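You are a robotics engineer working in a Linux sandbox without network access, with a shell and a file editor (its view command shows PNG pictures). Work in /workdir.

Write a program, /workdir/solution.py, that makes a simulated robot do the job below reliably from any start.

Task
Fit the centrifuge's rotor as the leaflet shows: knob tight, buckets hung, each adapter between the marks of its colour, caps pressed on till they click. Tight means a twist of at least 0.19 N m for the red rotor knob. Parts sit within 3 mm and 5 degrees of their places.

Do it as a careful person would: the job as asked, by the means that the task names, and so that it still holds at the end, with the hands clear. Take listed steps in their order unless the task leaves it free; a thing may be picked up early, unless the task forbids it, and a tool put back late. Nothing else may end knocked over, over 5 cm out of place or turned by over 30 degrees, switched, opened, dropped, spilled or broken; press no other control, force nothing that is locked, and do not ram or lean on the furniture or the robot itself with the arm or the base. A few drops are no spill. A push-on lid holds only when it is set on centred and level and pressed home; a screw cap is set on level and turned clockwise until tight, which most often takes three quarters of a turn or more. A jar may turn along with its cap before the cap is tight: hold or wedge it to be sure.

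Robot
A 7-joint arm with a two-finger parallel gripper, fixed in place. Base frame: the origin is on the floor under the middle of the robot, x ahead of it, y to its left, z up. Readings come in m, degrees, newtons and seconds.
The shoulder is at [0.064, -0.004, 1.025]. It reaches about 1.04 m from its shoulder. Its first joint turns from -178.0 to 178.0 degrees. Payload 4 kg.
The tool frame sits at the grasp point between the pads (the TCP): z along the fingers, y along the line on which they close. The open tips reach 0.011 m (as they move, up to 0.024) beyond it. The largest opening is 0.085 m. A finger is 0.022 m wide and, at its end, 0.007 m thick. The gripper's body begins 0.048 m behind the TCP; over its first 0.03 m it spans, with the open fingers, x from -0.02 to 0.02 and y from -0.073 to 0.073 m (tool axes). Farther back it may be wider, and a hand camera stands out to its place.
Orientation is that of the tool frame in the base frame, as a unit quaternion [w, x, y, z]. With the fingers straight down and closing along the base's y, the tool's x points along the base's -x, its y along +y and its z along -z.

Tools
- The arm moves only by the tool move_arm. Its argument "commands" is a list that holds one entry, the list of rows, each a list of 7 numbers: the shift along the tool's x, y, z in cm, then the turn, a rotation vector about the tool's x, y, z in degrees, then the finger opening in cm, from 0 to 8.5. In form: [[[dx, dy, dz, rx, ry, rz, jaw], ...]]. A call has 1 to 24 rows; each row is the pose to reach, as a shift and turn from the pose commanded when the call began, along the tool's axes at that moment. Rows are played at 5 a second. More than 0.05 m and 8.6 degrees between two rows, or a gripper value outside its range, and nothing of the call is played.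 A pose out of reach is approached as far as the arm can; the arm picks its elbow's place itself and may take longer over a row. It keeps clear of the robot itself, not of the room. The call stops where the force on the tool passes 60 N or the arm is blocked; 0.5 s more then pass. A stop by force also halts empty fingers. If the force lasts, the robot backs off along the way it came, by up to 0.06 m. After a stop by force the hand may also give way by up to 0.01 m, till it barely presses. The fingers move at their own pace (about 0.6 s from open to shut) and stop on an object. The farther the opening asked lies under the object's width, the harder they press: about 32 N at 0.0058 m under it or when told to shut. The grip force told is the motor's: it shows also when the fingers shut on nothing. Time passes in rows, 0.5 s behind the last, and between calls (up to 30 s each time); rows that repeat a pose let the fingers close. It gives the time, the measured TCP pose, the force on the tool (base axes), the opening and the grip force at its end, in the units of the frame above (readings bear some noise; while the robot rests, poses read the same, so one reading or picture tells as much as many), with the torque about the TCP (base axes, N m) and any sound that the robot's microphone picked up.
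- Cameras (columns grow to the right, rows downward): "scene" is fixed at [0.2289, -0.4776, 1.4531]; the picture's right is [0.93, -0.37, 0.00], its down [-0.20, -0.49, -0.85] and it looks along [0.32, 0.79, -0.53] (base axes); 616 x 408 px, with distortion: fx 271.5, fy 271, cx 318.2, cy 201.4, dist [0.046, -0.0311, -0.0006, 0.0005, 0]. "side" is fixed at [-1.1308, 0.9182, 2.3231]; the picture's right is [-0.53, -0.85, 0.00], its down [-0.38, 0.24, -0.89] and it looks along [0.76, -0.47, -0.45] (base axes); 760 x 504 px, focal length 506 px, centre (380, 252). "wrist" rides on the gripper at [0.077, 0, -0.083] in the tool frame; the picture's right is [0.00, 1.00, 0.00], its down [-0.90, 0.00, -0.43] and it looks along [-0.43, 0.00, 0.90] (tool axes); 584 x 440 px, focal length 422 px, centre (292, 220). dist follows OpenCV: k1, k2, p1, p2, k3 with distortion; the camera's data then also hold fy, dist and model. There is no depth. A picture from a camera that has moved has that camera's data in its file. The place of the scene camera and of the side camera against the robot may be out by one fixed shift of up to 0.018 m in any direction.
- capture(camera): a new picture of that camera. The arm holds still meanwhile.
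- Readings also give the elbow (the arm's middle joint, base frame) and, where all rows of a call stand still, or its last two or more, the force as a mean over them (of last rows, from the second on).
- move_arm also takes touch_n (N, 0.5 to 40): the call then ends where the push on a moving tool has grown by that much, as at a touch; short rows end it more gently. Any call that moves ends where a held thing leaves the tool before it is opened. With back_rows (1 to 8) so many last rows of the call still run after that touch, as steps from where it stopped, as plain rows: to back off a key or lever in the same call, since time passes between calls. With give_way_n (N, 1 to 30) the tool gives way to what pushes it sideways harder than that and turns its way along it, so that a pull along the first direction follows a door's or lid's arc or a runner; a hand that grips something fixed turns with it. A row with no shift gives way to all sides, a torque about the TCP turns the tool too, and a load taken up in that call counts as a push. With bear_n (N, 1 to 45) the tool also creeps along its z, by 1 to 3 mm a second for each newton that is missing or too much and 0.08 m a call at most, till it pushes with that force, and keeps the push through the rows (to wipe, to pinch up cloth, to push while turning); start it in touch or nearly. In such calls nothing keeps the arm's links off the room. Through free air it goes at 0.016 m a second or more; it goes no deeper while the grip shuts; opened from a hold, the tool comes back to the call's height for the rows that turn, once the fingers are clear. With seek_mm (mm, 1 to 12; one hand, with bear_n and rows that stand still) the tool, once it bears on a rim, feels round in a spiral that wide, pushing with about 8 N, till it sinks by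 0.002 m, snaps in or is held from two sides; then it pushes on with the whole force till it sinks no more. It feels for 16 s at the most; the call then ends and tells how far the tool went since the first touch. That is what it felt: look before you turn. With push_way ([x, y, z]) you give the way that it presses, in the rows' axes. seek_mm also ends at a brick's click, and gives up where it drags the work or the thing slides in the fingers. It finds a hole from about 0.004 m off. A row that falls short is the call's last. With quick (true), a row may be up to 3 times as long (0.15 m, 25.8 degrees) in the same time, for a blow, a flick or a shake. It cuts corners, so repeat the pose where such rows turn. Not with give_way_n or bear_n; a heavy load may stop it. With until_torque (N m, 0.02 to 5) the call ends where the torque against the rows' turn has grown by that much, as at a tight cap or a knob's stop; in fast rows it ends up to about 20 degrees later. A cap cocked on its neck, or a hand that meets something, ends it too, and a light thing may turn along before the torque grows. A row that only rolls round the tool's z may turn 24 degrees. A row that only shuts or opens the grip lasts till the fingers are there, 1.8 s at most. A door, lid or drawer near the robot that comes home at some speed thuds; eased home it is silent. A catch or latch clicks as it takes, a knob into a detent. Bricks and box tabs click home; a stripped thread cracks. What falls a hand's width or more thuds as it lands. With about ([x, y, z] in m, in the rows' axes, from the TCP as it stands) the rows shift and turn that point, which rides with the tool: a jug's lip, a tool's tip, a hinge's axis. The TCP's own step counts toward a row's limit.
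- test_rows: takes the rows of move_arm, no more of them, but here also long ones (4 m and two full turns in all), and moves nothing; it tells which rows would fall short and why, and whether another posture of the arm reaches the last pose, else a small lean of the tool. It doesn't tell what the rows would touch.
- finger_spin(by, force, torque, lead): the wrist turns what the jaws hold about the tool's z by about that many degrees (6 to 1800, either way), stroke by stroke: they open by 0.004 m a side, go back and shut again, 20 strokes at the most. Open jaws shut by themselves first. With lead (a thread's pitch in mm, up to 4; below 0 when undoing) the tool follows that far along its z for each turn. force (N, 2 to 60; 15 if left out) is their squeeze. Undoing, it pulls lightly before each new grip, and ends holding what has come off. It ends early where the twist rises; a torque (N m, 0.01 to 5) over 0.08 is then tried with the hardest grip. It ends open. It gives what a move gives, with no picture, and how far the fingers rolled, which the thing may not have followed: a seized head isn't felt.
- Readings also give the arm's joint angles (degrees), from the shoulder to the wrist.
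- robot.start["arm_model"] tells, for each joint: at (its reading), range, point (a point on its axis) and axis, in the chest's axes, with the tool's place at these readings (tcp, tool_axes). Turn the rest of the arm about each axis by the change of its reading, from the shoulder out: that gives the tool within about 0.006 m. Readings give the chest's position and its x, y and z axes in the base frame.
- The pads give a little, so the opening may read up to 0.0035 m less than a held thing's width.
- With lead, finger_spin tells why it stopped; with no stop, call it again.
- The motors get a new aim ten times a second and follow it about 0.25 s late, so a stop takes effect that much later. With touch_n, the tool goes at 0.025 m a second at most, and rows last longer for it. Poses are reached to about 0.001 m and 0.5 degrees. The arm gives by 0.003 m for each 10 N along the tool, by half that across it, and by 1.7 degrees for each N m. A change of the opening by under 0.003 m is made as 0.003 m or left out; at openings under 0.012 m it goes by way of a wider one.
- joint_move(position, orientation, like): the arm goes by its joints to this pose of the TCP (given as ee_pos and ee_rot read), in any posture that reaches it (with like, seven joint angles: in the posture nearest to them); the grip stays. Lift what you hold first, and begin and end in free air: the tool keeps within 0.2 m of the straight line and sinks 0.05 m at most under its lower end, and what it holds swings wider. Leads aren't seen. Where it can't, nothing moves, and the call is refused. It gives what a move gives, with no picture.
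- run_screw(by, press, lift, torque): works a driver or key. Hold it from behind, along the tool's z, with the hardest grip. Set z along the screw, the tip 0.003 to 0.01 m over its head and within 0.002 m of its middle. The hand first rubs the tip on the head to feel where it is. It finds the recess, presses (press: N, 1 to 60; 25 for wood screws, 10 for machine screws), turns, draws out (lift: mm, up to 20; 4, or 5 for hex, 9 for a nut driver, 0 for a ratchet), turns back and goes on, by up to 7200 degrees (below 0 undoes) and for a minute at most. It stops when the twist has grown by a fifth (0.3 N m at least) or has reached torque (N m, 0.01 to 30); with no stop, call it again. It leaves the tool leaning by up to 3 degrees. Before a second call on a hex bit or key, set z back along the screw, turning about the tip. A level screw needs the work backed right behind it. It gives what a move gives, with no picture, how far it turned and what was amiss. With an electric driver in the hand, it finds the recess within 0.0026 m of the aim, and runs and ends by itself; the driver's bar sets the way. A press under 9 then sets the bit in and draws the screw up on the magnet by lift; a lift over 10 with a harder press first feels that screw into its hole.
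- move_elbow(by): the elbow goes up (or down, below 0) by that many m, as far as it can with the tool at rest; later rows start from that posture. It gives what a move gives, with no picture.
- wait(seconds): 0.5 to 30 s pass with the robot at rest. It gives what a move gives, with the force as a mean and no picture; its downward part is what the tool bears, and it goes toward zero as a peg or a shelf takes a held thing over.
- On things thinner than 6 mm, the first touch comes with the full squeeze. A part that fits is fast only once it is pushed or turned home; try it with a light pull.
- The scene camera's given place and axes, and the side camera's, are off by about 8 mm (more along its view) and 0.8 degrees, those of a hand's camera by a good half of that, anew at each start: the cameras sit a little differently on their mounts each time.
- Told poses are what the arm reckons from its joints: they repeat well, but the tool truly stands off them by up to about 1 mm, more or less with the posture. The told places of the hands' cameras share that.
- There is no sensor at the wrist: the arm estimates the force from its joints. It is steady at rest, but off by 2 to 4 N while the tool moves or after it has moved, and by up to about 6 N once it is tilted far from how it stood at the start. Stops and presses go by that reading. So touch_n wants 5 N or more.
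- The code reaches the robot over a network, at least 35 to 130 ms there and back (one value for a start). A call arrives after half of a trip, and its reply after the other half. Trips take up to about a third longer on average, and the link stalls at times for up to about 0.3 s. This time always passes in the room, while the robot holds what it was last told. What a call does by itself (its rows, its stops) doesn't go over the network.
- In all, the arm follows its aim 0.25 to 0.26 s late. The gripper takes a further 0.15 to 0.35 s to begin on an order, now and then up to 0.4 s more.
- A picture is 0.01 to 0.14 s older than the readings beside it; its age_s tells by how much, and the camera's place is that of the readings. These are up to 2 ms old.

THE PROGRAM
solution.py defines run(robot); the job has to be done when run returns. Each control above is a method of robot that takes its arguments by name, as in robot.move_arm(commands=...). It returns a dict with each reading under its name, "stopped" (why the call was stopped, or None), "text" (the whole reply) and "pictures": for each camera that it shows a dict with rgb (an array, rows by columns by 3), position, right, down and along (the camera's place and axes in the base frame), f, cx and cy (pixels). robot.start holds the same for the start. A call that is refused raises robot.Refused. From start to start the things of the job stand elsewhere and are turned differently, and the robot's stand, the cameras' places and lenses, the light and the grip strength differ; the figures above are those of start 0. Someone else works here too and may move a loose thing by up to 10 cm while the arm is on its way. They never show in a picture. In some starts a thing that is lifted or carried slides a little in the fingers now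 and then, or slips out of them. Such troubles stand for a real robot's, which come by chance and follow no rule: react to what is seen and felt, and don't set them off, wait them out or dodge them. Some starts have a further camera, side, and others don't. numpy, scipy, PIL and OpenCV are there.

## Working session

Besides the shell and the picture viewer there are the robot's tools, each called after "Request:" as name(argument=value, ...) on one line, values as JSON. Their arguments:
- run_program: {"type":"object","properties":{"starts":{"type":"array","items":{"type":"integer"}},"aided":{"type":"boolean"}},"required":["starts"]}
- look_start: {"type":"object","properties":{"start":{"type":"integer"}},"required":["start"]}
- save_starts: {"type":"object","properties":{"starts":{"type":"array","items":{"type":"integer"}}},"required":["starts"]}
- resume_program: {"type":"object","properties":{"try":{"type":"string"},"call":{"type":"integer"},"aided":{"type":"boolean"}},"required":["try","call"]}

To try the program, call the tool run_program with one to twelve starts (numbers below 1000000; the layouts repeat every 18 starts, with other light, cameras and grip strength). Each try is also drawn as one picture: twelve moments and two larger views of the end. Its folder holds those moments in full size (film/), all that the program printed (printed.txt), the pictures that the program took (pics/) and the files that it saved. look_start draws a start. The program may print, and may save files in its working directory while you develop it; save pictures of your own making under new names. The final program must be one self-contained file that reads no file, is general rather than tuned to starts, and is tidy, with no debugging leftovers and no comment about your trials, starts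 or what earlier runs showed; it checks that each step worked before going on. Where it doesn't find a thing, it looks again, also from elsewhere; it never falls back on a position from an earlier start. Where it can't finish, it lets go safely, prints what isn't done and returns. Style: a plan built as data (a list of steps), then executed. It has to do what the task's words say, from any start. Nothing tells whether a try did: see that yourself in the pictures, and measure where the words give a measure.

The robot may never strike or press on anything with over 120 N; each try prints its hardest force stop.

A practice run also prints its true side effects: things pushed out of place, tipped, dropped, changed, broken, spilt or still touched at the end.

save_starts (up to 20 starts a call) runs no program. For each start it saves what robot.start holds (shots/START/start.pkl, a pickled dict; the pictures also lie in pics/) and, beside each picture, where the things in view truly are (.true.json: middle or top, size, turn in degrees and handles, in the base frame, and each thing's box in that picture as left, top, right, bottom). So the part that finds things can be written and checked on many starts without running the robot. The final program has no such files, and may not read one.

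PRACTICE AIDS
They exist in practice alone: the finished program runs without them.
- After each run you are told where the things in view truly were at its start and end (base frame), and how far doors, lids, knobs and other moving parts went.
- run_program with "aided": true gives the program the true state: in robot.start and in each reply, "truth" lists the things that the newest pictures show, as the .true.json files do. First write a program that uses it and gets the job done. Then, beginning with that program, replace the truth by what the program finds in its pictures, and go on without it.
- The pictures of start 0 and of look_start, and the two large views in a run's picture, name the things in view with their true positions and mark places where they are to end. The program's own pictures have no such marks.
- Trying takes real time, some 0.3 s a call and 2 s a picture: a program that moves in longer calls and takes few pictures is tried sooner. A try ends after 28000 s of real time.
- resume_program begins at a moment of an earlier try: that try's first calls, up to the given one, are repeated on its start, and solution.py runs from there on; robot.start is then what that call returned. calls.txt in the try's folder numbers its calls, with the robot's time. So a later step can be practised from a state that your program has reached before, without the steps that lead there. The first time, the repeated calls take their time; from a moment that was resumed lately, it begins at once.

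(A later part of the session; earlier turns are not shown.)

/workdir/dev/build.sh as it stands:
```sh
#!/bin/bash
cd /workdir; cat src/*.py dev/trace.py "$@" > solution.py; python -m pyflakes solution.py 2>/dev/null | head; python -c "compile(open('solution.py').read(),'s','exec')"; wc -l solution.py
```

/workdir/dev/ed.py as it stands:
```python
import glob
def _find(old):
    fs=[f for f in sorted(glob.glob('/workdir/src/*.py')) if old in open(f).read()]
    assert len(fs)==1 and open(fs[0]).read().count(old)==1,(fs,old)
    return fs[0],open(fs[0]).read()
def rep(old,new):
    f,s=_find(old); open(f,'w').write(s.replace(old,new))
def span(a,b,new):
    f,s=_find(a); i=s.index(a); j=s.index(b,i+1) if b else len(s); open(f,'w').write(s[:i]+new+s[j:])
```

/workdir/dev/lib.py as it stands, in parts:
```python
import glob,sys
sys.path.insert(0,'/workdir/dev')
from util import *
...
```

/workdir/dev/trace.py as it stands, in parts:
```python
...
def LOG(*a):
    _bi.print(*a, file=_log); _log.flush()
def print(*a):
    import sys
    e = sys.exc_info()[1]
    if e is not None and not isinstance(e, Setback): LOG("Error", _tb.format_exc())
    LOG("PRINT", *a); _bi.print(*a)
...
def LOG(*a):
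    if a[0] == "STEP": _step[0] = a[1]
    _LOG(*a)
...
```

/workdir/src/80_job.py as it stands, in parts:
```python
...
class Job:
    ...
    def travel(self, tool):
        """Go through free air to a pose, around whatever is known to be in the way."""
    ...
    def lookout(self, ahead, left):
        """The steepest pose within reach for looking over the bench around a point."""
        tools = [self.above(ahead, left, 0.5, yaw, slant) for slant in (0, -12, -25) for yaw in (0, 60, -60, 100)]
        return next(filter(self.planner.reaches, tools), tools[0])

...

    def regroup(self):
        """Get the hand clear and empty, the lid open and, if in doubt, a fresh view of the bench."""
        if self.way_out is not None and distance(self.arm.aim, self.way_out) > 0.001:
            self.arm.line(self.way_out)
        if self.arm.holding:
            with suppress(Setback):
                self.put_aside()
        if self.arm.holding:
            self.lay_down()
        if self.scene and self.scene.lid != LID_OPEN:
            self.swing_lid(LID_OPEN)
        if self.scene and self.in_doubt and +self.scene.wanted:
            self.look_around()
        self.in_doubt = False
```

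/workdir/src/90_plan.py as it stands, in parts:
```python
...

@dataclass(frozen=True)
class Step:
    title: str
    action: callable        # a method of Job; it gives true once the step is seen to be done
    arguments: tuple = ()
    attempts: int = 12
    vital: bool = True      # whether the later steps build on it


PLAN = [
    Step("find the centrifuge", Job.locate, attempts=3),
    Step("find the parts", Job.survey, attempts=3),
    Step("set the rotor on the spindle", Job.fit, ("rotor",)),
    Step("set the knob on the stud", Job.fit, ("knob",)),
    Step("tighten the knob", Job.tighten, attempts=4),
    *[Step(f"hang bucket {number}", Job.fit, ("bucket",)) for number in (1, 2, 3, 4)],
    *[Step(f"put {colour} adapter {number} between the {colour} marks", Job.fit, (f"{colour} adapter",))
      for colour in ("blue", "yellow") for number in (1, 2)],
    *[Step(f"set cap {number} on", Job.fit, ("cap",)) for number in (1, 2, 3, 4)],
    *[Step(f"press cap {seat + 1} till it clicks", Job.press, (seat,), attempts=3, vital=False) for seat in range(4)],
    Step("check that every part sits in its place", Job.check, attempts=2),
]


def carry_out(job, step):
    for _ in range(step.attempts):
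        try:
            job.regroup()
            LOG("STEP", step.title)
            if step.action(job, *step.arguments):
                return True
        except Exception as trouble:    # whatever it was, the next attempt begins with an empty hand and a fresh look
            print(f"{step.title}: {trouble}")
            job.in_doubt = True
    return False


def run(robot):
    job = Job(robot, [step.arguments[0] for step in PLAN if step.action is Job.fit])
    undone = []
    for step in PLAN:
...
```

View /workdir/runs/024_start53/film.png

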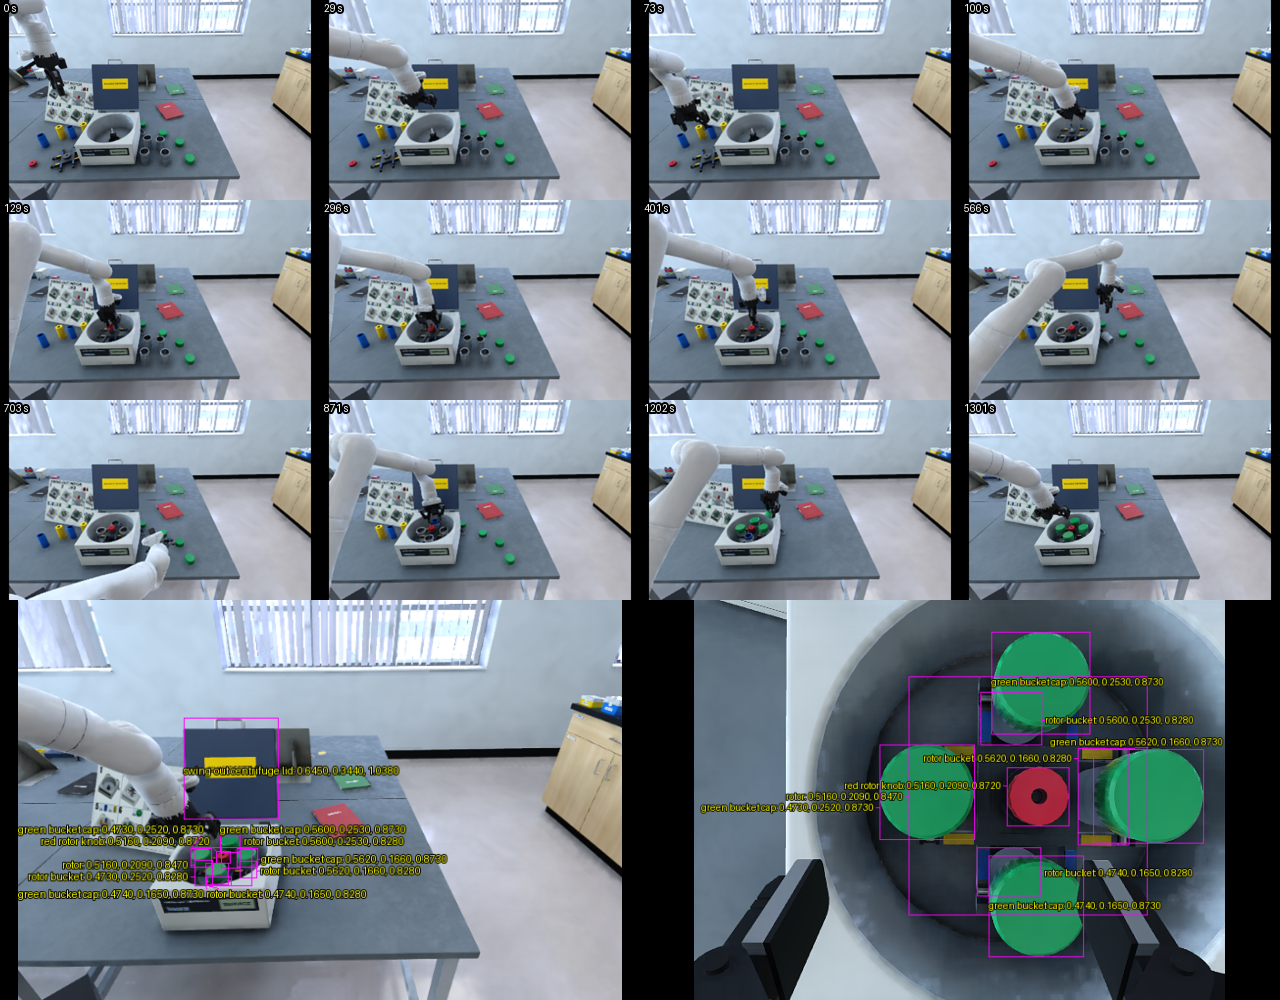

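```bash
cd /workdir; cat dev/slips.py; OMP_NUM_THREADS=1 python dev/slips.py 2>&1 | cut -c1-170 | tail -40; cat dev/monkey.py
```

```text
import glob,re,ast,sys,numpy as np
for f in sorted(glob.glob('/workdir/runs/0[1-9][0-9]_*/log.txt')):
    g=None;pw=0.085;kind=None
    for l in open(f):
        if l.startswith('STEP'): kind=l[5:30].strip()
        m=re.match(r'(\d+) (\w+) .*? ?t ([\d.]+) (\[[^]]*\]) F .* w ([\d.]+) q',l)
        if not m: continue
        t,p,w=float(m[3]),np.array(ast.literal_eval(m[4])),float(m[5])
        if 'left the tool' in l and g: print(f.split('/')[-2],m[1],m[2],kind,'dt %.1f'%(t-g[0]),'up %.2f side %.2f path %.2f'%(p[2]-g[1][2],np.linalg.norm((p-g[1])[:2]),path+np.linalg.norm(p-pp)))
        elif pw-w>0.005 and w>0.025 and any(abs(w-x)<0.0012 for x in (0.0313,0.0355,0.0362,0.0493,0.0505)): g=(t,p);path=0
        elif g: path+=np.linalg.norm(p-pp)
        pw=w;pp=p
010_start3 355 move_arm set a cap on bucket 3 dt 2.4 up 0.15 side 0.00 path 0.15
013_start14 52 joint_move set the knob on the stud dt 4.3 up 0.17 side 0.07 path 0.24
013_start5 119 move_arm hang the buckets dt 2.5 up 0.13 side 0.00 path 0.13
018_start17 258 move_arm put yellow adapter 1 betw dt 2.6 up 0.08 side 0.00 path 0.08
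019_start20 341 joint_move set cap 2 on dt 5.4 up 0.17 side 0.09 path 0.26
019_start23 134 move_arm hang bucket 1 dt 3.4 up 0.12 side 0.04 path 0.16
019_start23 189 move_arm hang bucket 2 dt 2.4 up 0.01 side 0.11 path 0.12
019_start25 36 move_arm set the rotor on the spin dt 2.4 up 0.01 side 0.06 path 0.07
019_start27 37 move_arm set the rotor on the spin dt 3.4 up 0.09 side 0.08 path 0.16
019_start27 429 joint_move set cap 4 on dt 7.2 up 0.18 side 0.27 path 0.53
019_start28 37 move_arm set the rotor on the spin dt 3.4 up 0.08 side 0.00 path 0.08
022_start35 92 move_arm set the knob on the stud dt 18.3 up 0.02 side 0.17 path 0.50
022_start35 113 joint_move set the knob on the stud dt 12.6 up 0.15 side 0.03 path 0.29
022_start37 166 move_arm hang bucket 2 dt 3.2 up 0.09 side 0.00 path 0.09
022_start37 282 move_arm hang bucket 3 dt 3.0 up 0.01 side 0.04 path 0.06
022_start37 652 joint_move set cap 2 on dt 6.7 up 0.17 side 0.26 path 0.50
023_start44 37 move_arm set the rotor on the spin dt 4.3 up 0.17 side 0.05 path 0.22
023_start45 36 move_arm set the rotor on the spin dt 2.7 up 0.01 side 0.08 path 0.09
023_start45 212 joint_move hang bucket 3 dt 53.1 up 0.18 side 0.17 path 1.29
023_start45 343 move_arm put blue adapter 2 betwee dt 2.9 up 0.09 side 0.00 path 0.09
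023_start45 363 move_arm put blue adapter 2 betwee dt 3.8 up 0.17 side 0.00 path 0.17
023_start45 405 joint_move put blue adapter 2 betwee dt 13.9 up 0.24 side 0.13 path 0.34
023_start51 148 move_arm hang bucket 2 dt 2.9 up 0.11 side 0.00 path 0.11
024_start53 135 move_arm hang bucket 2 dt 3.5 up 0.15 side 0.00 path 0.15
024_start53 287 move_arm hang bucket 4 dt 3.0 up 0.11 side 0.00 path 0.11
024_start62 299 joint_move put yellow adapter 2 betw dt 6.0 up 0.18 side 0.21 path 0.38


# ---- development only: lets parts fall, to practise picking them up again
_take = Job.take; _dropped = set(); _rng = [None]
def _take2(self, grasp):
    _take(self, grasp)
    r = _rng[0] = _rng[0] or np.random.default_rng(int(abs(self.mount[0, 3]) * 1e9))
    if _step[0] in _dropped: return
    _dropped.add(_step[0])
    if r.random() > (0.8 if self.held.kind == "knob" else 0.4): return
    arm = self.arm; lean = r.uniform(10, 30) if self.held.kind == "rotor" else r.uniform(35, 75)
    pts = np.vstack([hand_skin(0.085), self.held.skin])
    for _ in range(60):
        pivot = pose_of(arm.aim[:3, 3]) @ turn("z", r.uniform(0, 360))
        goal = raised(pivot @ turn("y", lean) @ inv(pivot) @ arm.aim, -r.uniform(0.0, 0.08))
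        way = [between(arm.aim, goal, s) for s in np.linspace(0, 1, 8)]
        if self.planner.room(way, pts).min() > 0.01 and all(map(self.planner.reaches, way)): break
    else: return
    self.way_out = arm.aim; arm.line(goal); arm.open(0.085); arm.wait(1.0)
    raise Setback("DROP")
Job.take = _take2
_print = print
def print(*a):
    LOG("PRINT", *a)
    if "Not done" in a[0] or "fitted." in a[0]: _bi.print(a[0][:60])
```

```bash
cd /workdir; cat > /tmp/e.py <<'E'
import sys; sys.path.insert(0,'/workdir/dev')
from ed import *
rep('''    def regroup(self):''','''    def withdraw(self):
        """Take the hand up and away from the work."""
        if self.scene:
            self.travel(self.lookout(-0.1, 0))
        return True

    def regroup(self):''')
span('''@dataclass(frozen=True)
class Step:''',None,'''@dataclass(frozen=True)
class Step:
    title: str
    action: callable        # a method of Job; it gives true once the step is seen to be done
    arguments: tuple = ()
    attempts: int = 3
    vital: bool = True      # whether the later steps build on it


def fitting(title, kind):
    return Step(title, Job.fit, (kind,), attempts=14)


PLAN = [
    Step("find the centrifuge", Job.locate),
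    Step("find the parts", Job.survey),
    fitting("set the rotor on the spindle", "rotor"),
    fitting("set the knob on the stud", "knob"),
    Step("tighten the knob", Job.tighten),
    *[fitting(f"hang bucket {number}", "bucket") for number in (1, 2, 3, 4)],
    *[fitting(f"put {colour} adapter {number} between the {colour} marks", f"{colour} adapter")
      for colour in ("blue", "yellow") for number in (1, 2)],
    *[fitting(f"set cap {number} on", "cap") for number in (1, 2, 3, 4)],
    *[Step(f"press cap {seat + 1} till it clicks", Job.press, (seat,), vital=False) for seat in range(4)],
    Step("check that every part sits in its place", Job.check),
]
LAST_STEP = Step("take the hand clear", Job.withdraw)


def carry_out(job, step):
    for _ in range(step.attempts):
        try:
            job.regroup()
            LOG("STEP", step.title)
            if step.action(job, *step.arguments):
                return True
        except Exception as trouble:    # whatever it was, the next attempt begins with an empty hand and a fresh look
            print(f"{step.title}: {trouble}")
            job.in_doubt = True
    return False


def run(robot):
    job = Job(robot, [step.arguments[0] for step in PLAN if step.action is Job.fit])
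    undone = []
    for step in PLAN:
        if any(earlier.vital for earlier in undone) or not carry_out(job, step):
            undone.append(step)
    job.in_doubt = False
    if not carry_out(job, LAST_STEP):
        undone.append(LAST_STEP)
    print("Not done: " + "; ".join(step.title for step in undone) if undone else "The rotor is fitted.")
''')
E
python /tmp/e.py; dev/build.sh
```

```text
1825 solution.py
```

Request:
run_program(starts=[65,66,67,68,69,70,71,72,73,74,75,76])

```text
start 65: the program ran to its end; ended at 1059 s after 507 calls; force stops 0; side effects: none; picture: runs/026_start65/film.png
truly, at the start (base frame, m): rotor middle [0.203, 0.458, 0.755], turned -35.0 degrees; rotor bucket middle [0.477, 0.175, 0.778], turned -57.0 degrees; yellow tube adapter middle [0.485, 0.589, 0.783], turned -7.0 degrees; rotor bucket middle [0.562, 0.138, 0.778], turned -47.0 degrees; blue tube adapter middle [0.265, 0.577, 0.783], turned -3.0 degrees; rotor bucket middle [0.531, 0.249, 0.778], turned -20.0 degrees; yellow tube adapter middle [0.171, 0.678, 0.783], turned -39.0 degrees; rotor bucket middle [0.633, 0.225, 0.778], turned -43.0 degrees; blue tube adapter middle [0.119, 0.639, 0.783], turned -15.0 degrees; red rotor knob middle [0.06, 0.515, 0.75], turned 82.0 degrees; green bucket cap middle [0.701, 0.412, 0.753], turned -33.0 degrees; green bucket cap middle [0.747, 0.316, 0.753], turned -113.0 degrees; green bucket cap middle [0.663, 0.017, 0.753], turned -48.0 degrees; green bucket cap middle [0.714, 0.183, 0.753], turned -24.0 degrees; swing-out centrifuge lid middle [0.556, 0.533, 1.038], turned to 115.0 degrees (shut 0.0, open 115.0)
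truly, at the end (base frame, m): rotor middle [0.438, 0.387, 0.847], turned -37.0 degrees; rotor bucket middle [0.399, 0.339, 0.828], turned 54.0 degrees; yellow tube adapter middle [0.389, 0.427, 0.837], turned -7.0 degrees; rotor bucket middle [0.488, 0.35, 0.828], turned -36.0 degrees; blue tube adapter middle [0.475, 0.438, 0.837], turned 177.0 degrees; rotor bucket middle [0.475, 0.437, 0.828], turned -129.0 degrees; yellow tube adapter middle [0.488, 0.35, 0.837], turned -79.0 degrees; rotor bucket middle [0.389, 0.426, 0.828], turned -36.0 degrees; blue tube adapter middle [0.398, 0.339, 0.837], turned -56.0 degrees; red rotor knob middle [0.437, 0.387, 0.872], turned 32.0 degrees; green bucket cap middle [0.389, 0.426, 0.873], turned -32.0 degrees; green bucket cap middle [0.488, 0.35, 0.873], turned -114.0 degrees; green bucket cap middle [0.399, 0.339, 0.873], turned -16.0 degrees; green bucket cap middle [0.475, 0.437, 0.873], turned -164.0 degrees; swing-out centrifuge lid middle [0.556, 0.533, 1.038], turned to 115.0 degrees (shut 0.0, open 115.0)
truly, parts that move: swing-out centrifuge lid turns from 0 (shut) to 115 (open) degrees: 115 at the start, 10.7 to 115 on the way, 115 at the end
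set the rotor on the spindle: things have moved around the rotor
The knob resists with about 0.47 N m.
The rotor is fitted.
calls 507 cpu 120

start 66: the program ran to its end; ended at 977 s after 482 calls; force stops 0; side effects: none; picture: runs/026_start66/film.png
truly, at the start (base frame, m): rotor middle [0.287, 0.429, 0.755], turned -30.0 degrees; rotor bucket middle [0.567, 0.101, 0.778], turned -26.0 degrees; yellow tube adapter middle [0.421, 0.589, 0.783], turned -17.0 degrees; rotor bucket middle [0.673, 0.052, 0.778], turned -28.0 degrees; blue tube adapter middle [0.359, 0.557, 0.783], turned -149.0 degrees; rotor bucket middle [0.644, 0.183, 0.778], turned -33.0 degrees; yellow tube adapter middle [0.368, 0.641, 0.783], turned -29.0 degrees; rotor bucket middle [0.726, 0.127, 0.778], turned -10.0 degrees; blue tube adapter middle [0.259, 0.617, 0.783], turned 57.0 degrees; red rotor knob middle [0.113, 0.505, 0.75], turned -21.0 degrees; green bucket cap middle [0.771, 0.37, 0.753], turned -23.0 degrees; green bucket cap middle [0.712, 0.235, 0.753], turned -42.0 degrees; green bucket cap middle [0.73, -0.042, 0.753], turned -60.0 degrees; green bucket cap middle [0.804, 0.189, 0.753], turned -33.0 degrees; swing-out centrifuge lid middle [0.647, 0.474, 1.038], turned to 115.0 degrees (shut 0.0, open 115.0)
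truly, at the end (base frame, m): rotor middle [0.525, 0.331, 0.847], turned -40.0 degrees; rotor bucket middle [0.485, 0.284, 0.828], turned 52.0 degrees; yellow tube adapter middle [0.573, 0.29, 0.837], turned -57.0 degrees; rotor bucket middle [0.477, 0.368, 0.828], turned -40.0 degrees; blue tube adapter middle [0.564, 0.378, 0.837], turned 55.0 degrees; rotor bucket middle [0.573, 0.291, 0.828], turned -40.0 degrees; yellow tube adapter middle [0.477, 0.369, 0.837], turned -44.0 degrees; rotor bucket middle [0.564, 0.378, 0.828], turned -130.0 degrees; blue tube adapter middle [0.485, 0.283, 0.837], turned 16.0 degrees; red rotor knob middle [0.525, 0.331, 0.872], turned -75.0 degrees; green bucket cap middle [0.485, 0.283, 0.873], turned -34.0 degrees; green bucket cap middle [0.564, 0.378, 0.873], turned -101.0 degrees; green bucket cap middle [0.477, 0.368, 0.873], turned -39.0 degrees; green bucket cap middle [0.573, 0.291, 0.873], turned -32.0 degrees; swing-out centrifuge lid middle [0.647, 0.474, 1.038], turned to 115.0 degrees (shut 0.0, open 115.0)
truly, parts that move: swing-out centrifuge lid turns from 0 (shut) to 115 (open) degrees: 115 at the start, 115 to 115 on the way, 115 at the end
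The knob resists with about 0.68 N m.
set cap 4 on: things have moved around the cap
The rotor is fitted.
calls 482 cpu 120

start 67: the program ran to its end; ended at 942 s after 453 calls; force stops 0; side effects: none; picture: runs/026_start67/film.png
truly, at the start (base frame, m): rotor middle [0.31, 0.435, 0.755], turned -50.0 degrees; rotor bucket middle [0.503, 0.092, 0.778], turned -51.0 degrees; yellow tube adapter middle [0.429, 0.521, 0.783], turned -47.0 degrees; rotor bucket middle [0.569, -0.012, 0.778], turned -37.0 degrees; blue tube adapter middle [0.369, 0.551, 0.783], turned 168.0 degrees; rotor bucket middle [0.576, 0.157, 0.778], turned -21.0 degrees; yellow tube adapter middle [0.296, 0.678, 0.783], turned -48.0 degrees; rotor bucket middle [0.64, 0.064, 0.778], turned -28.0 degrees; blue tube adapter middle [0.197, 0.554, 0.783], turned 80.0 degrees; red rotor knob middle [0.111, 0.496, 0.75], turned -14.0 degrees; green bucket cap middle [0.728, 0.218, 0.753], turned 166.0 degrees; green bucket cap middle [0.763, 0.09, 0.753], turned -46.0 degrees; green bucket cap middle [0.63, -0.066, 0.753], turned -34.0 degrees; green bucket cap middle [0.834, 0.047, 0.753], turned -28.0 degrees; swing-out centrifuge lid middle [0.632, 0.43, 1.038], turned to 115.0 degrees (shut 0.0, open 115.0)
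truly, at the end (base frame, m): rotor middle [0.492, 0.307, 0.847], turned -49.0 degrees; rotor bucket middle [0.445, 0.266, 0.828], turned 41.0 degrees; rotor bucket middle [0.452, 0.354, 0.828], turned -49.0 degrees; rotor bucket middle [0.534, 0.261, 0.828], turned 131.0 degrees; rotor bucket middle [0.539, 0.348, 0.828], turned -139.0 degrees; red rotor knob middle [0.491, 0.307, 0.872], turned -52.0 degrees; green bucket cap middle [0.539, 0.348, 0.873], turned 27.0 degrees; green bucket cap middle [0.534, 0.261, 0.873], turned -47.0 degrees; green bucket cap middle [0.445, 0.266, 0.873], turned 6.0 degrees; green bucket cap middle [0.452, 0.354, 0.873], turned 12.0 degrees; swing-out centrifuge lid middle [0.632, 0.43, 1.038], turned to 115.0 degrees (shut 0.0, open 115.0)
truly, parts that move: swing-out centrifuge lid turns from 0 (shut) to 115 (open) degrees: 115 at the start, 115 to 115 on the way, 115 at the end
The knob resists with about 0.74 N m.
The rotor is fitted.
calls 453 cpu 118

start 68: the program ran to its end; ended at 1044 s after 481 calls; force stops 0; side effects: none; picture: runs/026_start68/film.png
truly, at the start (base frame, m): rotor middle [0.27, 0.321, 0.755], turned 2.0 degrees; rotor bucket middle [0.542, -0.016, 0.778], turned -56.0 degrees; yellow tube adapter middle [0.455, 0.443, 0.783], turned -46.0 degrees; rotor bucket middle [0.61, -0.06, 0.778], turned -31.0 degrees; blue tube adapter middle [0.395, 0.418, 0.783], turned -180.0 degrees; rotor bucket middle [0.63, 0.06, 0.778], turned -40.0 degrees; yellow tube adapter middle [0.27, 0.523, 0.783], turned -42.0 degrees; rotor bucket middle [0.696, -0.005, 0.778], turned -58.0 degrees; blue tube adapter middle [0.335, 0.464, 0.783], turned -45.0 degrees; red rotor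 knob middle [0.224, 0.485, 0.75], turned -74.0 degrees; green bucket cap middle [0.741, 0.262, 0.753], turned -34.0 degrees; green bucket cap middle [0.777, 0.056, 0.753], turned -13.0 degrees; green bucket cap middle [0.699, -0.151, 0.753], turned -69.0 degrees; green bucket cap middle [0.83, -0.052, 0.753], turned -61.0 degrees; swing-out centrifuge lid middle [0.639, 0.348, 1.038], turned to 115.0 degrees (shut 0.0, open 115.0)
truly, at the end (base frame, m): rotor middle [0.505, 0.217, 0.847], turned -43.0 degrees; rotor bucket middle [0.462, 0.172, 0.828], turned 47.0 degrees; yellow tube adapter middle [0.46, 0.26, 0.837], turned -105.0 degrees; rotor bucket middle [0.46, 0.26, 0.828], turned -44.0 degrees; blue tube adapter middle [0.462, 0.172, 0.837], turned 160.0 degrees; rotor bucket middle [0.548, 0.263, 0.828], turned -133.0 degrees; yellow tube adapter middle [0.549, 0.174, 0.837], turned -101.0 degrees; rotor bucket middle [0.549, 0.174, 0.828], turned -42.0 degrees; blue tube adapter middle [0.548, 0.263, 0.837], turned 155.0 degrees; red rotor knob middle [0.505, 0.217, 0.872], turned -110.0 degrees; green bucket cap middle [0.462, 0.172, 0.873], turned 126.0 degrees; green bucket cap middle [0.548, 0.263, 0.873], turned -133.0 degrees; green bucket cap middle [0.46, 0.26, 0.873], turned -9.0 degrees; green bucket cap middle [0.549, 0.174, 0.873], turned -41.0 degrees; swing-out centrifuge lid middle [0.639, 0.348, 1.038], turned to 115.0 degrees (shut 0.0, open 115.0)
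truly, parts that move: swing-out centrifuge lid turns from 0 (shut) to 115 (open) degrees: 115 at the start, 115 to 115 on the way, 115 at the end
The knob resists with about 0.47 N m.
The rotor is fitted.
calls 481 cpu 131

start 69: the program ran to its end; ended at 958 s after 452 calls; force stops 0; side effects: none; picture: runs/026_start69/film.png
truly, at the start (base frame, m): rotor middle [0.206, 0.467, 0.755], turned -51.0 degrees; rotor bucket middle [0.515, 0.118, 0.778], turned -44.0 degrees; yellow tube adapter middle [0.351, 0.535, 0.783], turned -48.0 degrees; rotor bucket middle [0.55, 0.028, 0.778], turned -41.0 degrees; blue tube adapter middle [0.303, 0.59, 0.783], turned -66.0 degrees; rotor bucket middle [0.57, 0.187, 0.778], turned -33.0 degrees; yellow tube adapter middle [0.264, 0.699, 0.783], turned -18.0 degrees; rotor bucket middle [0.637, 0.112, 0.778], turned -42.0 degrees; blue tube adapter middle [0.133, 0.621, 0.783], turned -64.0 degrees; red rotor knob middle [0.043, 0.53, 0.75], turned -61.0 degrees; green bucket cap middle [0.689, 0.341, 0.753], turned -59.0 degrees; green bucket cap middle [0.716, 0.189, 0.753], turned -14.0 degrees; green bucket cap middle [0.66, -0.024, 0.753], turned 175.0 degrees; green bucket cap middle [0.723, 0.069, 0.753], turned -13.0 degrees
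truly, at the end (base frame, m): rotor middle [0.426, 0.343, 0.847], turned -44.0 degrees; rotor bucket middle [0.471, 0.301, 0.828], turned -45.0 degrees; yellow tube adapter middle [0.382, 0.386, 0.837], turned -128.0 degrees; rotor bucket middle [0.382, 0.298, 0.828], turned 46.0 degrees; blue tube adapter middle [0.468, 0.388, 0.837], turned 114.0 degrees; rotor bucket middle [0.468, 0.388, 0.828], turned -135.0 degrees; yellow tube adapter middle [0.471, 0.301, 0.837], turned -58.0 degrees; rotor bucket middle [0.382, 0.386, 0.828], turned -44.0 degrees; blue tube adapter middle [0.382, 0.298, 0.837], turned -104.0 degrees; red rotor knob middle [0.426, 0.343, 0.872], turned -114.0 degrees; green bucket cap middle [0.471, 0.301, 0.873], turned 21.0 degrees; green bucket cap middle [0.468, 0.388, 0.873], turned 166.0 degrees; green bucket cap middle [0.382, 0.298, 0.873], turned -145.0 degrees; green bucket cap middle [0.382, 0.386, 0.873], turned 47.0 degrees; swing-out centrifuge lid middle [0.554, 0.479, 1.038], turned to 115.0 degrees (shut 0.0, open 115.0)
truly, parts that move: swing-out centrifuge lid turns from 0 (shut) to 115 (open) degrees: 115 at the start, 115 to 115 on the way, 115 at the end
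The knob resists with about 0.46 N m.
The rotor is fitted.
calls 452 cpu 116

start 70: the program ran to its end; ended at 1106 s after 561 calls; force stops 0; side effects: none; picture: runs/026_start70/film.png
truly, at the start (base frame, m): rotor middle [0.353, 0.356, 0.755], turned -143.0 degrees; rotor bucket middle [0.576, -0.024, 0.778], turned -54.0 degrees; yellow tube adapter middle [0.522, 0.497, 0.783], turned 33.0 degrees; rotor bucket middle [0.659, -0.058, 0.778], turned -43.0 degrees; blue tube adapter middle [0.453, 0.547, 0.783], turned -31.0 degrees; rotor bucket middle [0.643, 0.039, 0.778], turned -58.0 degrees; yellow tube adapter middle [0.348, 0.591, 0.783], turned 85.0 degrees; rotor bucket middle [0.754, 0.004, 0.778], turned -51.0 degrees; blue tube adapter middle [0.284, 0.464, 0.783], turned -35.0 degrees; red rotor knob middle [0.2, 0.506, 0.75], turned -17.0 degrees; green bucket cap middle [0.783, 0.153, 0.753], turned -34.0 degrees; green bucket cap middle [0.887, 0.129, 0.753], turned -84.0 degrees; green bucket cap middle [0.7, -0.122, 0.753], turned -54.0 degrees; green bucket cap middle [0.873, -0.043, 0.753], turned 2.0 degrees; swing-out centrifuge lid middle [0.696, 0.36, 1.038], turned to 115.0 degrees (shut 0.0, open 115.0)
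truly, at the end (base frame, m): rotor middle [0.554, 0.237, 0.847], turned 130.0 degrees; rotor bucket middle [0.507, 0.196, 0.828], turned 40.0 degrees; rotor bucket middle [0.602, 0.276, 0.828], turned -139.0 degrees; rotor bucket middle [0.514, 0.285, 0.828], turned -50.0 degrees; rotor bucket middle [0.593, 0.189, 0.828], turned -51.0 degrees; red rotor knob middle [0.554, 0.238, 0.872], turned -96.0 degrees; green bucket cap middle [0.593, 0.189, 0.873], turned -81.0 degrees; green bucket cap middle [0.602, 0.276, 0.873], turned -68.0 degrees; green bucket cap middle [0.514, 0.285, 0.873], turned -33.0 degrees; green bucket cap middle [0.507, 0.196, 0.873], turned -54.0 degrees; swing-out centrifuge lid middle [0.696, 0.36, 1.038], turned to 115.0 degrees (shut 0.0, open 115.0)
truly, parts that move: swing-out centrifuge lid turns from 0 (shut) to 115 (open) degrees: 115 at the start, 115 to 115 on the way, 115 at the end
The knob resists with about 0.54 N m.
set cap 2 on: the part slipped out of the fingers
set cap 3 on: the part slipped out of the fingers
set cap 4 on: the part slipped out of the fingers
The rotor is fitted.
calls 561 cpu 131

start 71: the program ran to its end; ended at 1059 s after 484 calls; force stops 0; side effects: none; picture: runs/026_start71/film.png
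truly, at the start (base frame, m): rotor middle [0.293, 0.304, 0.755], turned -20.0 degrees; rotor bucket middle [0.574, 0.001, 0.778], turned -29.0 degrees; yellow tube adapter middle [0.438, 0.431, 0.783], turned 169.0 degrees; rotor bucket middle [0.645, -0.076, 0.778], turned -38.0 degrees; blue tube adapter middle [0.371, 0.459, 0.783], turned -36.0 degrees; rotor bucket middle [0.646, 0.067, 0.778], turned -46.0 degrees; yellow tube adapter middle [0.323, 0.508, 0.783], turned -44.0 degrees; rotor bucket middle [0.691, 0.009, 0.778], turned -35.0 degrees; blue tube adapter middle [0.231, 0.499, 0.783], turned -144.0 degrees; red rotor knob middle [0.153, 0.389, 0.75], turned 85.0 degrees; green bucket cap middle [0.741, 0.245, 0.753], turned -10.0 degrees; green bucket cap middle [0.777, 0.078, 0.753], turned -131.0 degrees; green bucket cap middle [0.741, -0.163, 0.753], turned -39.0 degrees; green bucket cap middle [0.793, -0.048, 0.753], turned 153.0 degrees; swing-out centrifuge lid middle [0.645, 0.344, 1.038], turned to 115.0 degrees (shut 0.0, open 115.0)
truly, at the end (base frame, m): rotor middle [0.516, 0.208, 0.847], turned -43.0 degrees; rotor bucket middle [0.561, 0.166, 0.828], turned -43.0 degrees; yellow tube adapter middle [0.471, 0.249, 0.837], turned 109.0 degrees; rotor bucket middle [0.474, 0.164, 0.828], turned 47.0 degrees; blue tube adapter middle [0.474, 0.164, 0.837], turned -97.0 degrees; rotor bucket middle [0.559, 0.254, 0.828], turned -134.0 degrees; yellow tube adapter middle [0.561, 0.165, 0.837], turned -85.0 degrees; rotor bucket middle [0.471, 0.25, 0.828], turned -43.0 degrees; blue tube adapter middle [0.559, 0.255, 0.837], turned 36.0 degrees; red rotor knob middle [0.516, 0.209, 0.872], turned 32.0 degrees; green bucket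 cap middle [0.474, 0.164, 0.873], turned 151.0 degrees; green bucket cap middle [0.559, 0.254, 0.873], turned 108.0 degrees; green bucket cap middle [0.471, 0.25, 0.873], turned -18.0 degrees; green bucket cap middle [0.561, 0.166, 0.873], turned 172.0 degrees; swing-out centrifuge lid middle [0.645, 0.344, 1.038], turned to 115.0 degrees (shut 0.0, open 115.0)
truly, parts that move: swing-out centrifuge lid turns from 0 (shut) to 115 (open) degrees: 115 at the start, 115 to 115 on the way, 115 at the end
The knob resists with about 0.49 N m.
The rotor is fitted.
calls 484 cpu 128

start 72: the program ran to its end; ended at 974 s after 462 calls; force stops 0; side effects: none; picture: runs/026_start72/film.png
truly, at the start (base frame, m): rotor middle [0.313, 0.303, 0.755], turned 81.0 degrees; rotor bucket middle [0.55, -0.043, 0.778], turned -59.0 degrees; yellow tube adapter middle [0.486, 0.4, 0.783], turned 22.0 degrees; rotor bucket middle [0.584, -0.119, 0.778], turned -47.0 degrees; blue tube adapter middle [0.531, 0.463, 0.783], turned -49.0 degrees; rotor bucket middle [0.609, 0.023, 0.778], turned -42.0 degrees; yellow tube adapter middle [0.397, 0.509, 0.783], turned -61.0 degrees; rotor bucket middle [0.672, -0.065, 0.778], turned -42.0 degrees; blue tube adapter middle [0.331, 0.541, 0.783], turned -64.0 degrees; red rotor knob middle [0.212, 0.402, 0.75], turned -38.0 degrees; green bucket cap middle [0.736, 0.054, 0.753], turned -47.0 degrees; green bucket cap middle [0.832, 0.0, 0.753], turned 119.0 degrees; green bucket cap middle [0.684, -0.23, 0.753], turned 175.0 degrees; green bucket cap middle [0.72, -0.131, 0.753], turned -109.0 degrees; swing-out centrifuge lid middle [0.672, 0.279, 1.038], turned to 115.0 degrees (shut 0.0, open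 115.0)
truly, at the end (base frame, m): rotor middle [0.525, 0.164, 0.847], turned 128.0 degrees; rotor bucket middle [0.573, 0.201, 0.828], turned -142.0 degrees; yellow tube adapter middle [0.564, 0.115, 0.837], turned -58.0 degrees; rotor bucket middle [0.477, 0.126, 0.828], turned 38.0 degrees; rotor bucket middle [0.564, 0.116, 0.828], turned 128.0 degrees; yellow tube adapter middle [0.488, 0.213, 0.837], turned -100.0 degrees; rotor bucket middle [0.488, 0.213, 0.828], turned -51.0 degrees; blue tube adapter middle [0.573, 0.201, 0.837], turned 116.0 degrees; red rotor knob middle [0.524, 0.164, 0.872], turned -80.0 degrees; green bucket cap middle [0.573, 0.201, 0.873], turned -166.0 degrees; green bucket cap middle [0.564, 0.116, 0.873], turned 120.0 degrees; green bucket cap middle [0.477, 0.126, 0.873], turned -145.0 degrees; green bucket cap middle [0.488, 0.213, 0.873], turned -88.0 degrees; swing-out centrifuge lid middle [0.672, 0.279, 1.038], turned to 115.0 degrees (shut 0.0, open 115.0)
truly, parts that move: swing-out centrifuge lid turns from 0 (shut) to 115 (open) degrees: 115 at the start, 115 to 115 on the way, 115 at the end
The knob resists with about 0.37 N m.
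The rotor is fitted.
calls 462 cpu 119

start 73: the program ran to its end; ended at 946 s after 457 calls; force stops 0; side effects: none; picture: runs/026_start73/film.png
truly, at the start (base frame, m): rotor middle [0.232, 0.474, 0.755], turned -34.0 degrees; rotor bucket middle [0.507, 0.112, 0.778], turned 76.0 degrees; yellow tube adapter middle [0.392, 0.605, 0.783], turned -60.0 degrees; rotor bucket middle [0.567, 0.044, 0.778], turned -48.0 degrees; blue tube adapter middle [0.356, 0.55, 0.783], turned -107.0 degrees; rotor bucket middle [0.581, 0.186, 0.778], turned -53.0 degrees; yellow tube adapter middle [0.22, 0.682, 0.783], turned -73.0 degrees; rotor bucket middle [0.623, 0.105, 0.778], turned -54.0 degrees; blue tube adapter middle [0.145, 0.629, 0.783], turned -43.0 degrees; red rotor knob middle [0.081, 0.575, 0.75], turned -58.0 degrees; green bucket cap middle [0.69, 0.174, 0.753], turned -83.0 degrees; green bucket cap middle [0.661, -0.015, 0.753], turned -62.0 degrees; green bucket cap middle [0.749, 0.1, 0.753], turned -16.0 degrees; swing-out centrifuge lid middle [0.581, 0.47, 1.038], turned to 115.0 degrees (shut 0.0, open 115.0)
truly, at the end (base frame, m): rotor middle [0.444, 0.343, 0.847], turned -48.0 degrees; rotor bucket middle [0.398, 0.301, 0.828], turned 42.0 degrees; rotor bucket middle [0.49, 0.384, 0.828], turned -139.0 degrees; rotor bucket middle [0.403, 0.39, 0.828], turned -49.0 degrees; rotor bucket middle [0.485, 0.297, 0.828], turned -49.0 degrees; red rotor knob middle [0.444, 0.343, 0.872], turned -115.0 degrees; green bucket cap middle [0.398, 0.301, 0.873], turned -29.0 degrees; green bucket cap middle [0.403, 0.39, 0.873], turned -62.0 degrees; green bucket cap middle [0.485, 0.297, 0.873], turned -43.0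 degrees; green bucket cap middle [0.49, 0.384, 0.873], turned -136.0 degrees; swing-out centrifuge lid middle [0.581, 0.47, 1.038], turned to 115.0 degrees (shut 0.0, open 115.0)
truly, parts that move: swing-out centrifuge lid turns from 0 (shut) to 115 (open) degrees: 115 at the start, 115 to 115 on the way, 115 at the end
The knob resists with about 0.50 N m.
The rotor is fitted.
calls 457 cpu 114

start 74: the program ran to its end; ended at 931 s after 463 calls; force stops 0; side effects: none; picture: runs/026_start74/film.png
truly, at the start (base frame, m): rotor middle [0.28, 0.507, 0.755], turned 33.0 degrees; rotor bucket middle [0.544, 0.125, 0.778], turned -11.0 degrees; yellow tube adapter middle [0.421, 0.536, 0.783], turned -26.0 degrees; rotor bucket middle [0.589, 0.038, 0.778], turned -50.0 degrees; blue tube adapter middle [0.387, 0.599, 0.783], turned -39.0 degrees; rotor bucket middle [0.608, 0.2, 0.778], turned -39.0 degrees; yellow tube adapter middle [0.317, 0.648, 0.783], turned -43.0 degrees; rotor bucket middle [0.659, 0.097, 0.778], turned -152.0 degrees; blue tube adapter middle [0.215, 0.655, 0.783], turned -74.0 degrees; red rotor knob middle [0.113, 0.552, 0.75], turned -142.0 degrees; green bucket cap middle [0.721, 0.258, 0.753], turned -145.0 degrees; green bucket cap middle [0.731, 0.163, 0.753], turned -73.0 degrees; green bucket cap middle [0.68, -0.053, 0.753], turned -27.0 degrees; green bucket cap middle [0.767, 0.053, 0.753], turned -24.0 degrees
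truly, at the end (base frame, m): rotor middle [0.505, 0.349, 0.847], turned -49.0 degrees; rotor bucket middle [0.465, 0.395, 0.828], turned -50.0 degrees; yellow tube adapter middle [0.546, 0.303, 0.837], turned -103.0 degrees; rotor bucket middle [0.458, 0.308, 0.828], turned 41.0 degrees; blue tube adapter middle [0.551, 0.39, 0.837], turned 144.0 degrees; rotor bucket middle [0.546, 0.302, 0.828], turned -49.0 degrees; yellow tube adapter middle [0.465, 0.396, 0.837], turned -63.0 degrees; rotor bucket middle [0.551, 0.39, 0.828], turned 41.0 degrees; blue tube adapter middle [0.458, 0.308, 0.837], turned -116.0 degrees; red rotor knob middle [0.505, 0.349, 0.872], turned 179.0 degrees; green bucket cap middle [0.465, 0.395, 0.873], turned -65.0 degrees; green bucket cap middle [0.551, 0.39, 0.873], turned 167.0 degrees; green bucket cap middle [0.458, 0.308, 0.873], turned 17.0 degrees; green bucket cap middle [0.546, 0.302, 0.873], turned 17.0 degrees; swing-out centrifuge lid middle [0.646, 0.472, 1.038], turned to 115.0 degrees (shut 0.0, open 115.0)
truly, parts that move: swing-out centrifuge lid turns from 0 (shut) to 115 (open) degrees: 115 at the start, 115 to 115 on the way, 115 at the end
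The knob resists with about 0.61 N m.
The rotor is fitted.
calls 463 cpu 115

start 75: the program ran to its end; ended at 924 s after 453 calls; force stops 0; side effects: none; picture: runs/026_start75/film.png
truly, at the start (base frame, m): rotor middle [0.3, 0.433, 0.755], turned 142.0 degrees; rotor bucket middle [0.565, 0.058, 0.778], turned 87.0 degrees; yellow tube adapter middle [0.435, 0.492, 0.783], turned -59.0 degrees; rotor bucket middle [0.614, -0.022, 0.778], turned -58.0 degrees; blue tube adapter middle [0.394, 0.544, 0.783], turned 134.0 degrees; rotor bucket middle [0.643, 0.119, 0.778], turned 123.0 degrees; yellow tube adapter middle [0.345, 0.651, 0.783], turned -58.0 degrees; rotor bucket middle [0.689, 0.06, 0.778], turned -43.0 degrees; blue tube adapter middle [0.234, 0.561, 0.783], turned -54.0 degrees; red rotor knob middle [0.129, 0.486, 0.75], turned 94.0 degrees; green bucket cap middle [0.71, 0.175, 0.753], turned 8.0 degrees; green bucket cap middle [0.817, 0.117, 0.753], turned -53.0 degrees; green bucket cap middle [0.655, -0.114, 0.753], turned -58.0 degrees; green bucket cap middle [0.778, -0.03, 0.753], turned -76.0 degrees
truly, at the end (base frame, m): rotor middle [0.506, 0.284, 0.847], turned 129.0 degrees; rotor bucket middle [0.457, 0.245, 0.828], turned -140.0 degrees; rotor bucket middle [0.552, 0.324, 0.828], turned -141.0 degrees; rotor bucket middle [0.466, 0.331, 0.828], turned 128.0 degrees; rotor bucket middle [0.545, 0.237, 0.828], turned -51.0 degrees; red rotor knob middle [0.506, 0.284, 0.872], turned 55.0 degrees; green bucket cap middle [0.545, 0.236, 0.873], turned 68.0 degrees; green bucket cap middle [0.466, 0.331, 0.873], turned -53.0 degrees; green bucket cap middle [0.457, 0.245, 0.873], turned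 -19.0 degrees; green bucket cap middle [0.552, 0.324, 0.873], turned 163.0 degrees; swing-out centrifuge lid middle [0.648, 0.406, 1.038], turned to 115.0 degrees (shut 0.0, open 115.0)
truly, parts that move: swing-out centrifuge lid turns from 0 (shut) to 115 (open) degrees: 115 at the start, 115 to 115 on the way, 115 at the end
The knob resists with about 0.46 N m.
The rotor is fitted.
calls 453 cpu 113

start 76: the program ran to its end; ended at 1007 s after 496 calls; force stops 0; side effects: none; picture: runs/026_start76/film.png
truly, at the start (base frame, m): rotor middle [0.168, 0.458, 0.755], turned -38.0 degrees; rotor bucket middle [0.455, 0.141, 0.778], turned 98.0 degrees; yellow tube adapter middle [0.33, 0.594, 0.783], turned -71.0 degrees; rotor bucket middle [0.552, 0.069, 0.778], turned 49.0 degrees; blue tube adapter middle [0.231, 0.586, 0.783], turned -43.0 degrees; rotor bucket middle [0.538, 0.194, 0.778], turned -59.0 degrees; yellow tube adapter middle [0.178, 0.632, 0.783], turned -5.0 degrees; rotor bucket middle [0.602, 0.13, 0.778], turned -46.0 degrees; blue tube adapter middle [0.083, 0.606, 0.783], turned -160.0 degrees; red rotor knob middle [0.039, 0.519, 0.75], turned -66.0 degrees; green bucket cap middle [0.612, 0.283, 0.753], turned -37.0 degrees; green bucket cap middle [0.692, 0.195, 0.753], turned -51.0 degrees; green bucket cap middle [0.589, -0.022, 0.753], turned -43.0 degrees; green bucket cap middle [0.724, 0.105, 0.753], turned -34.0 degrees; swing-out centrifuge lid middle [0.513, 0.486, 1.038], turned to 115.0 degrees (shut 0.0, open 115.0)
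truly, at the end (base frame, m): rotor middle [0.391, 0.343, 0.847], turned -40.0 degrees; rotor bucket middle [0.351, 0.296, 0.828], turned -131.0 degrees; rotor bucket middle [0.431, 0.392, 0.828], turned -130.0 degrees; rotor bucket middle [0.344, 0.384, 0.828], turned -41.0 degrees; rotor bucket middle [0.438, 0.304, 0.828], turned -40.0 degrees; red rotor knob middle [0.391, 0.343, 0.872], turned -116.0 degrees; green bucket cap middle [0.438, 0.304, 0.873], turned -17.0 degrees; green bucket cap middle [0.344, 0.384, 0.873], turned -17.0 degrees; green bucket cap middle [0.351, 0.296, 0.873], turned 12.0 degrees; green bucket cap middle [0.431, 0.392, 0.873], turned -150.0 degrees; swing-out centrifuge lid middle [0.513, 0.486, 1.038], turned to 115.0 degrees (shut 0.0, open 115.0)
truly, parts that move: swing-out centrifuge lid turns from 0 (shut) to 115 (open) degrees: 115 at the start, 115 to 115 on the way, 115 at the end
The knob resists with about 0.41 N m.
hang bucket 3: things have moved around the bucket
set cap 4 on: the part slipped out of the fingers
The rotor is fitted.
calls 496 cpu 131
```

```bash
cd /workdir; for d in runs/024_start5[3-9] runs/026*; do echo ${d##*/} $(grep "inspect ('rotor'" $d/log.txt | sed 's/\]//' | awk '{printf "%s ", $NF}'); done; grep -h "^   twist" runs/026*/log.txt | cut -c1-150
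```

```text
024_start53 -90.3 -90.4 -90.3 -90.6 -90.3 -90.7 -90.3 -90.4 -90.4 -90.4 -90.1 -90.2 -90.3 -89.9 -89.7 -90.4
024_start54 -89.9 -90. -89.9 -89.6 -89.3 -89.3 -90. -90.1 -90. -90. -90.1 -90.1 -90. -90.1 -90.1 -89.8
024_start55 89.6 89.6 89.6 89.8 89.8 89.8 89.7 89.7 89.8 89.6 89.8 89.7 89.9 89.7 89.6 90.
024_start56 -90.1 -90.1 -90.1 -90.2 -90. -89.9 -89.9 -89.9 -89.9 -89.7 -89.9 -89.9 -90. -89.9 -90. -90.4
024_start57 -90.2 -90.2 -90.1 -90.4 -89.7 -87.7 -87.8 -87.8 -87.8 -87.7 -87.9 -87.9 -87.6 -87.7 -87.7 -87.8
024_start58 89.8 89.8 89.8 89.3 89.6 89.3 89.3 89.3 89.3 89.2 89.3 89.2 89.1 89.1 89.2 89.3
024_start59 90.1 90.1 90.1 90.2 90.2 91.4 91.5 91.4 91.4 91.4 91.3 91.3 91.4 91.4 91.4 91.5
026_start65 90.1 90.2 90.1 90.2 90.4 90.4 91.8 91.8 91.8 91.8 91.8 91.8 91.9 91.8 91.8 91.6
026_start66 -90.2 -90.2 -90.1 -90.4 -90.5 -91.8 -89.4 -89.4 -89.3 -89.4 -89.4 -89.4 -89.3 -89.4 -89.4 -89.2
026_start67 -90.1 -90.1 -90.1 -90.1 -90.4 -90.4 -89.9 -90. -89.9 -89.9 -90. -89.9 -89.7 -90. -90. -89.7
026_start68 -86.8 -86.8 -86.8 -86.9 -87.1 -87.2 -87.2 -87.4 -87.3 -87.3 -87.3 -87.4 -87.2 -87.3 -87.3 -87.2
026_start69 90.1 90.1 90.1 89.4 89.4 89.5 89.5 89.5 89.5 89.4 89.6 89.7 89.5 89.5 89.5 89.4
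026_start70 89.4 89.4 89.4 89.7 89.6 90.3 89. 89. 89. 88.9 89.1 89. 88.8 89.4 89.6 89.5
026_start71 -90.4 -90.4 -89.1 -89.2 -89.2 -89.2 -89.2 -89.2 -89.1 -89.1 -89.2 -89.2 -89.1 -89.1 -89.1 -89.5
026_start72 -89.9 -89.9 -89.9 -89.7 -90.3 -90.6 -90.5 -90.5 -90.5 -90.7 -90.6 -90.6 -90.7 -90.4 -90.4 -90.1
026_start73 89.5 89.5 89.5 89.1 89.2 89.3 88.9 88.9 89. 88.8 88.9 88.8 88.5 88.7 88.7 88.6
026_start74 -89.9 -89.9 -89.9 -89.8 -89.8 -90. -90.1 -90. -90. -90.1 -89.9 -90. -89.8 -90. -90. -90.1
026_start75 89.8 89.9 89.8 89. 89.3 89.2 89.2 89.2 89.2 89.1 89.2 89.2 89.2 89.1 89.2 89.
026_start76 89.7 89.7 89.7 90.3 91.7 91.6 90.2 90.2 90.2 90.3 90.2 90.2 90.1 90.2 90.1 90.2
   twist -0.07 [0.12, 0.4, 0.6] -0.12 0.4683333333333334
   twist -0.22 [0.53, 0.46, 0.4] -0.21 0.6783333333333333
   twist 0.16 [0.91, 0.72, 0.62, 0.61, 0.52, 0.53, 0.5, 0.33, 0.32, 0.33, 0.22, 0.41, 0.53, 0.66, 0.85] 0.02 0.7366666666666667
   twist 0.24 [0.59, 0.48, 0.38, 0.6, 0.51, 0.53, 0.34, 0.42, 0.3, 0.31, 0.46, 0.57, 0.63, 0.61, 0.38, 0.4] 0.05 0.46833333333333327
   twist 0.15 [0.5, 0.54, 0.8] 0.15 0.4633333333333334
   twist 0.01 [0.38, 0.33, 0.55, 0.6] -0.07 0.54
   twist 0.15 [0.44, 0.32, 0.41, 0.54, 0.57, 0.62, 0.52, 0.46, 0.39, 0.41, 0.36, 0.29, 0.33, 0.36, 0.29, 0.44] 0.02 0.4916666666666667
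   twist 0.0 [0.32, 0.25, 0.16, 0.22, 0.23, 0.38, 0.61] 0.13 0.3716666666666667
   twist 0.05 [0.48, 0.47, 0.65] 0.01 0.5033333333333333
   twist 0.13 [0.8, 0.64, 0.55, 0.47, 0.42, 0.46, 0.38, 0.35, 0.29, 0.35, 0.27, 0.22, 0.43, 0.48, 0.6, 0.7] 0.08 0.6083333333333333
   twist -0.02 [0.24, 0.28, 0.5, 0.59] 0.02 0.4566666666666667
   twist 0.03 [0.44, 0.29, 0.59] 0.02 0.4149999999999999
```

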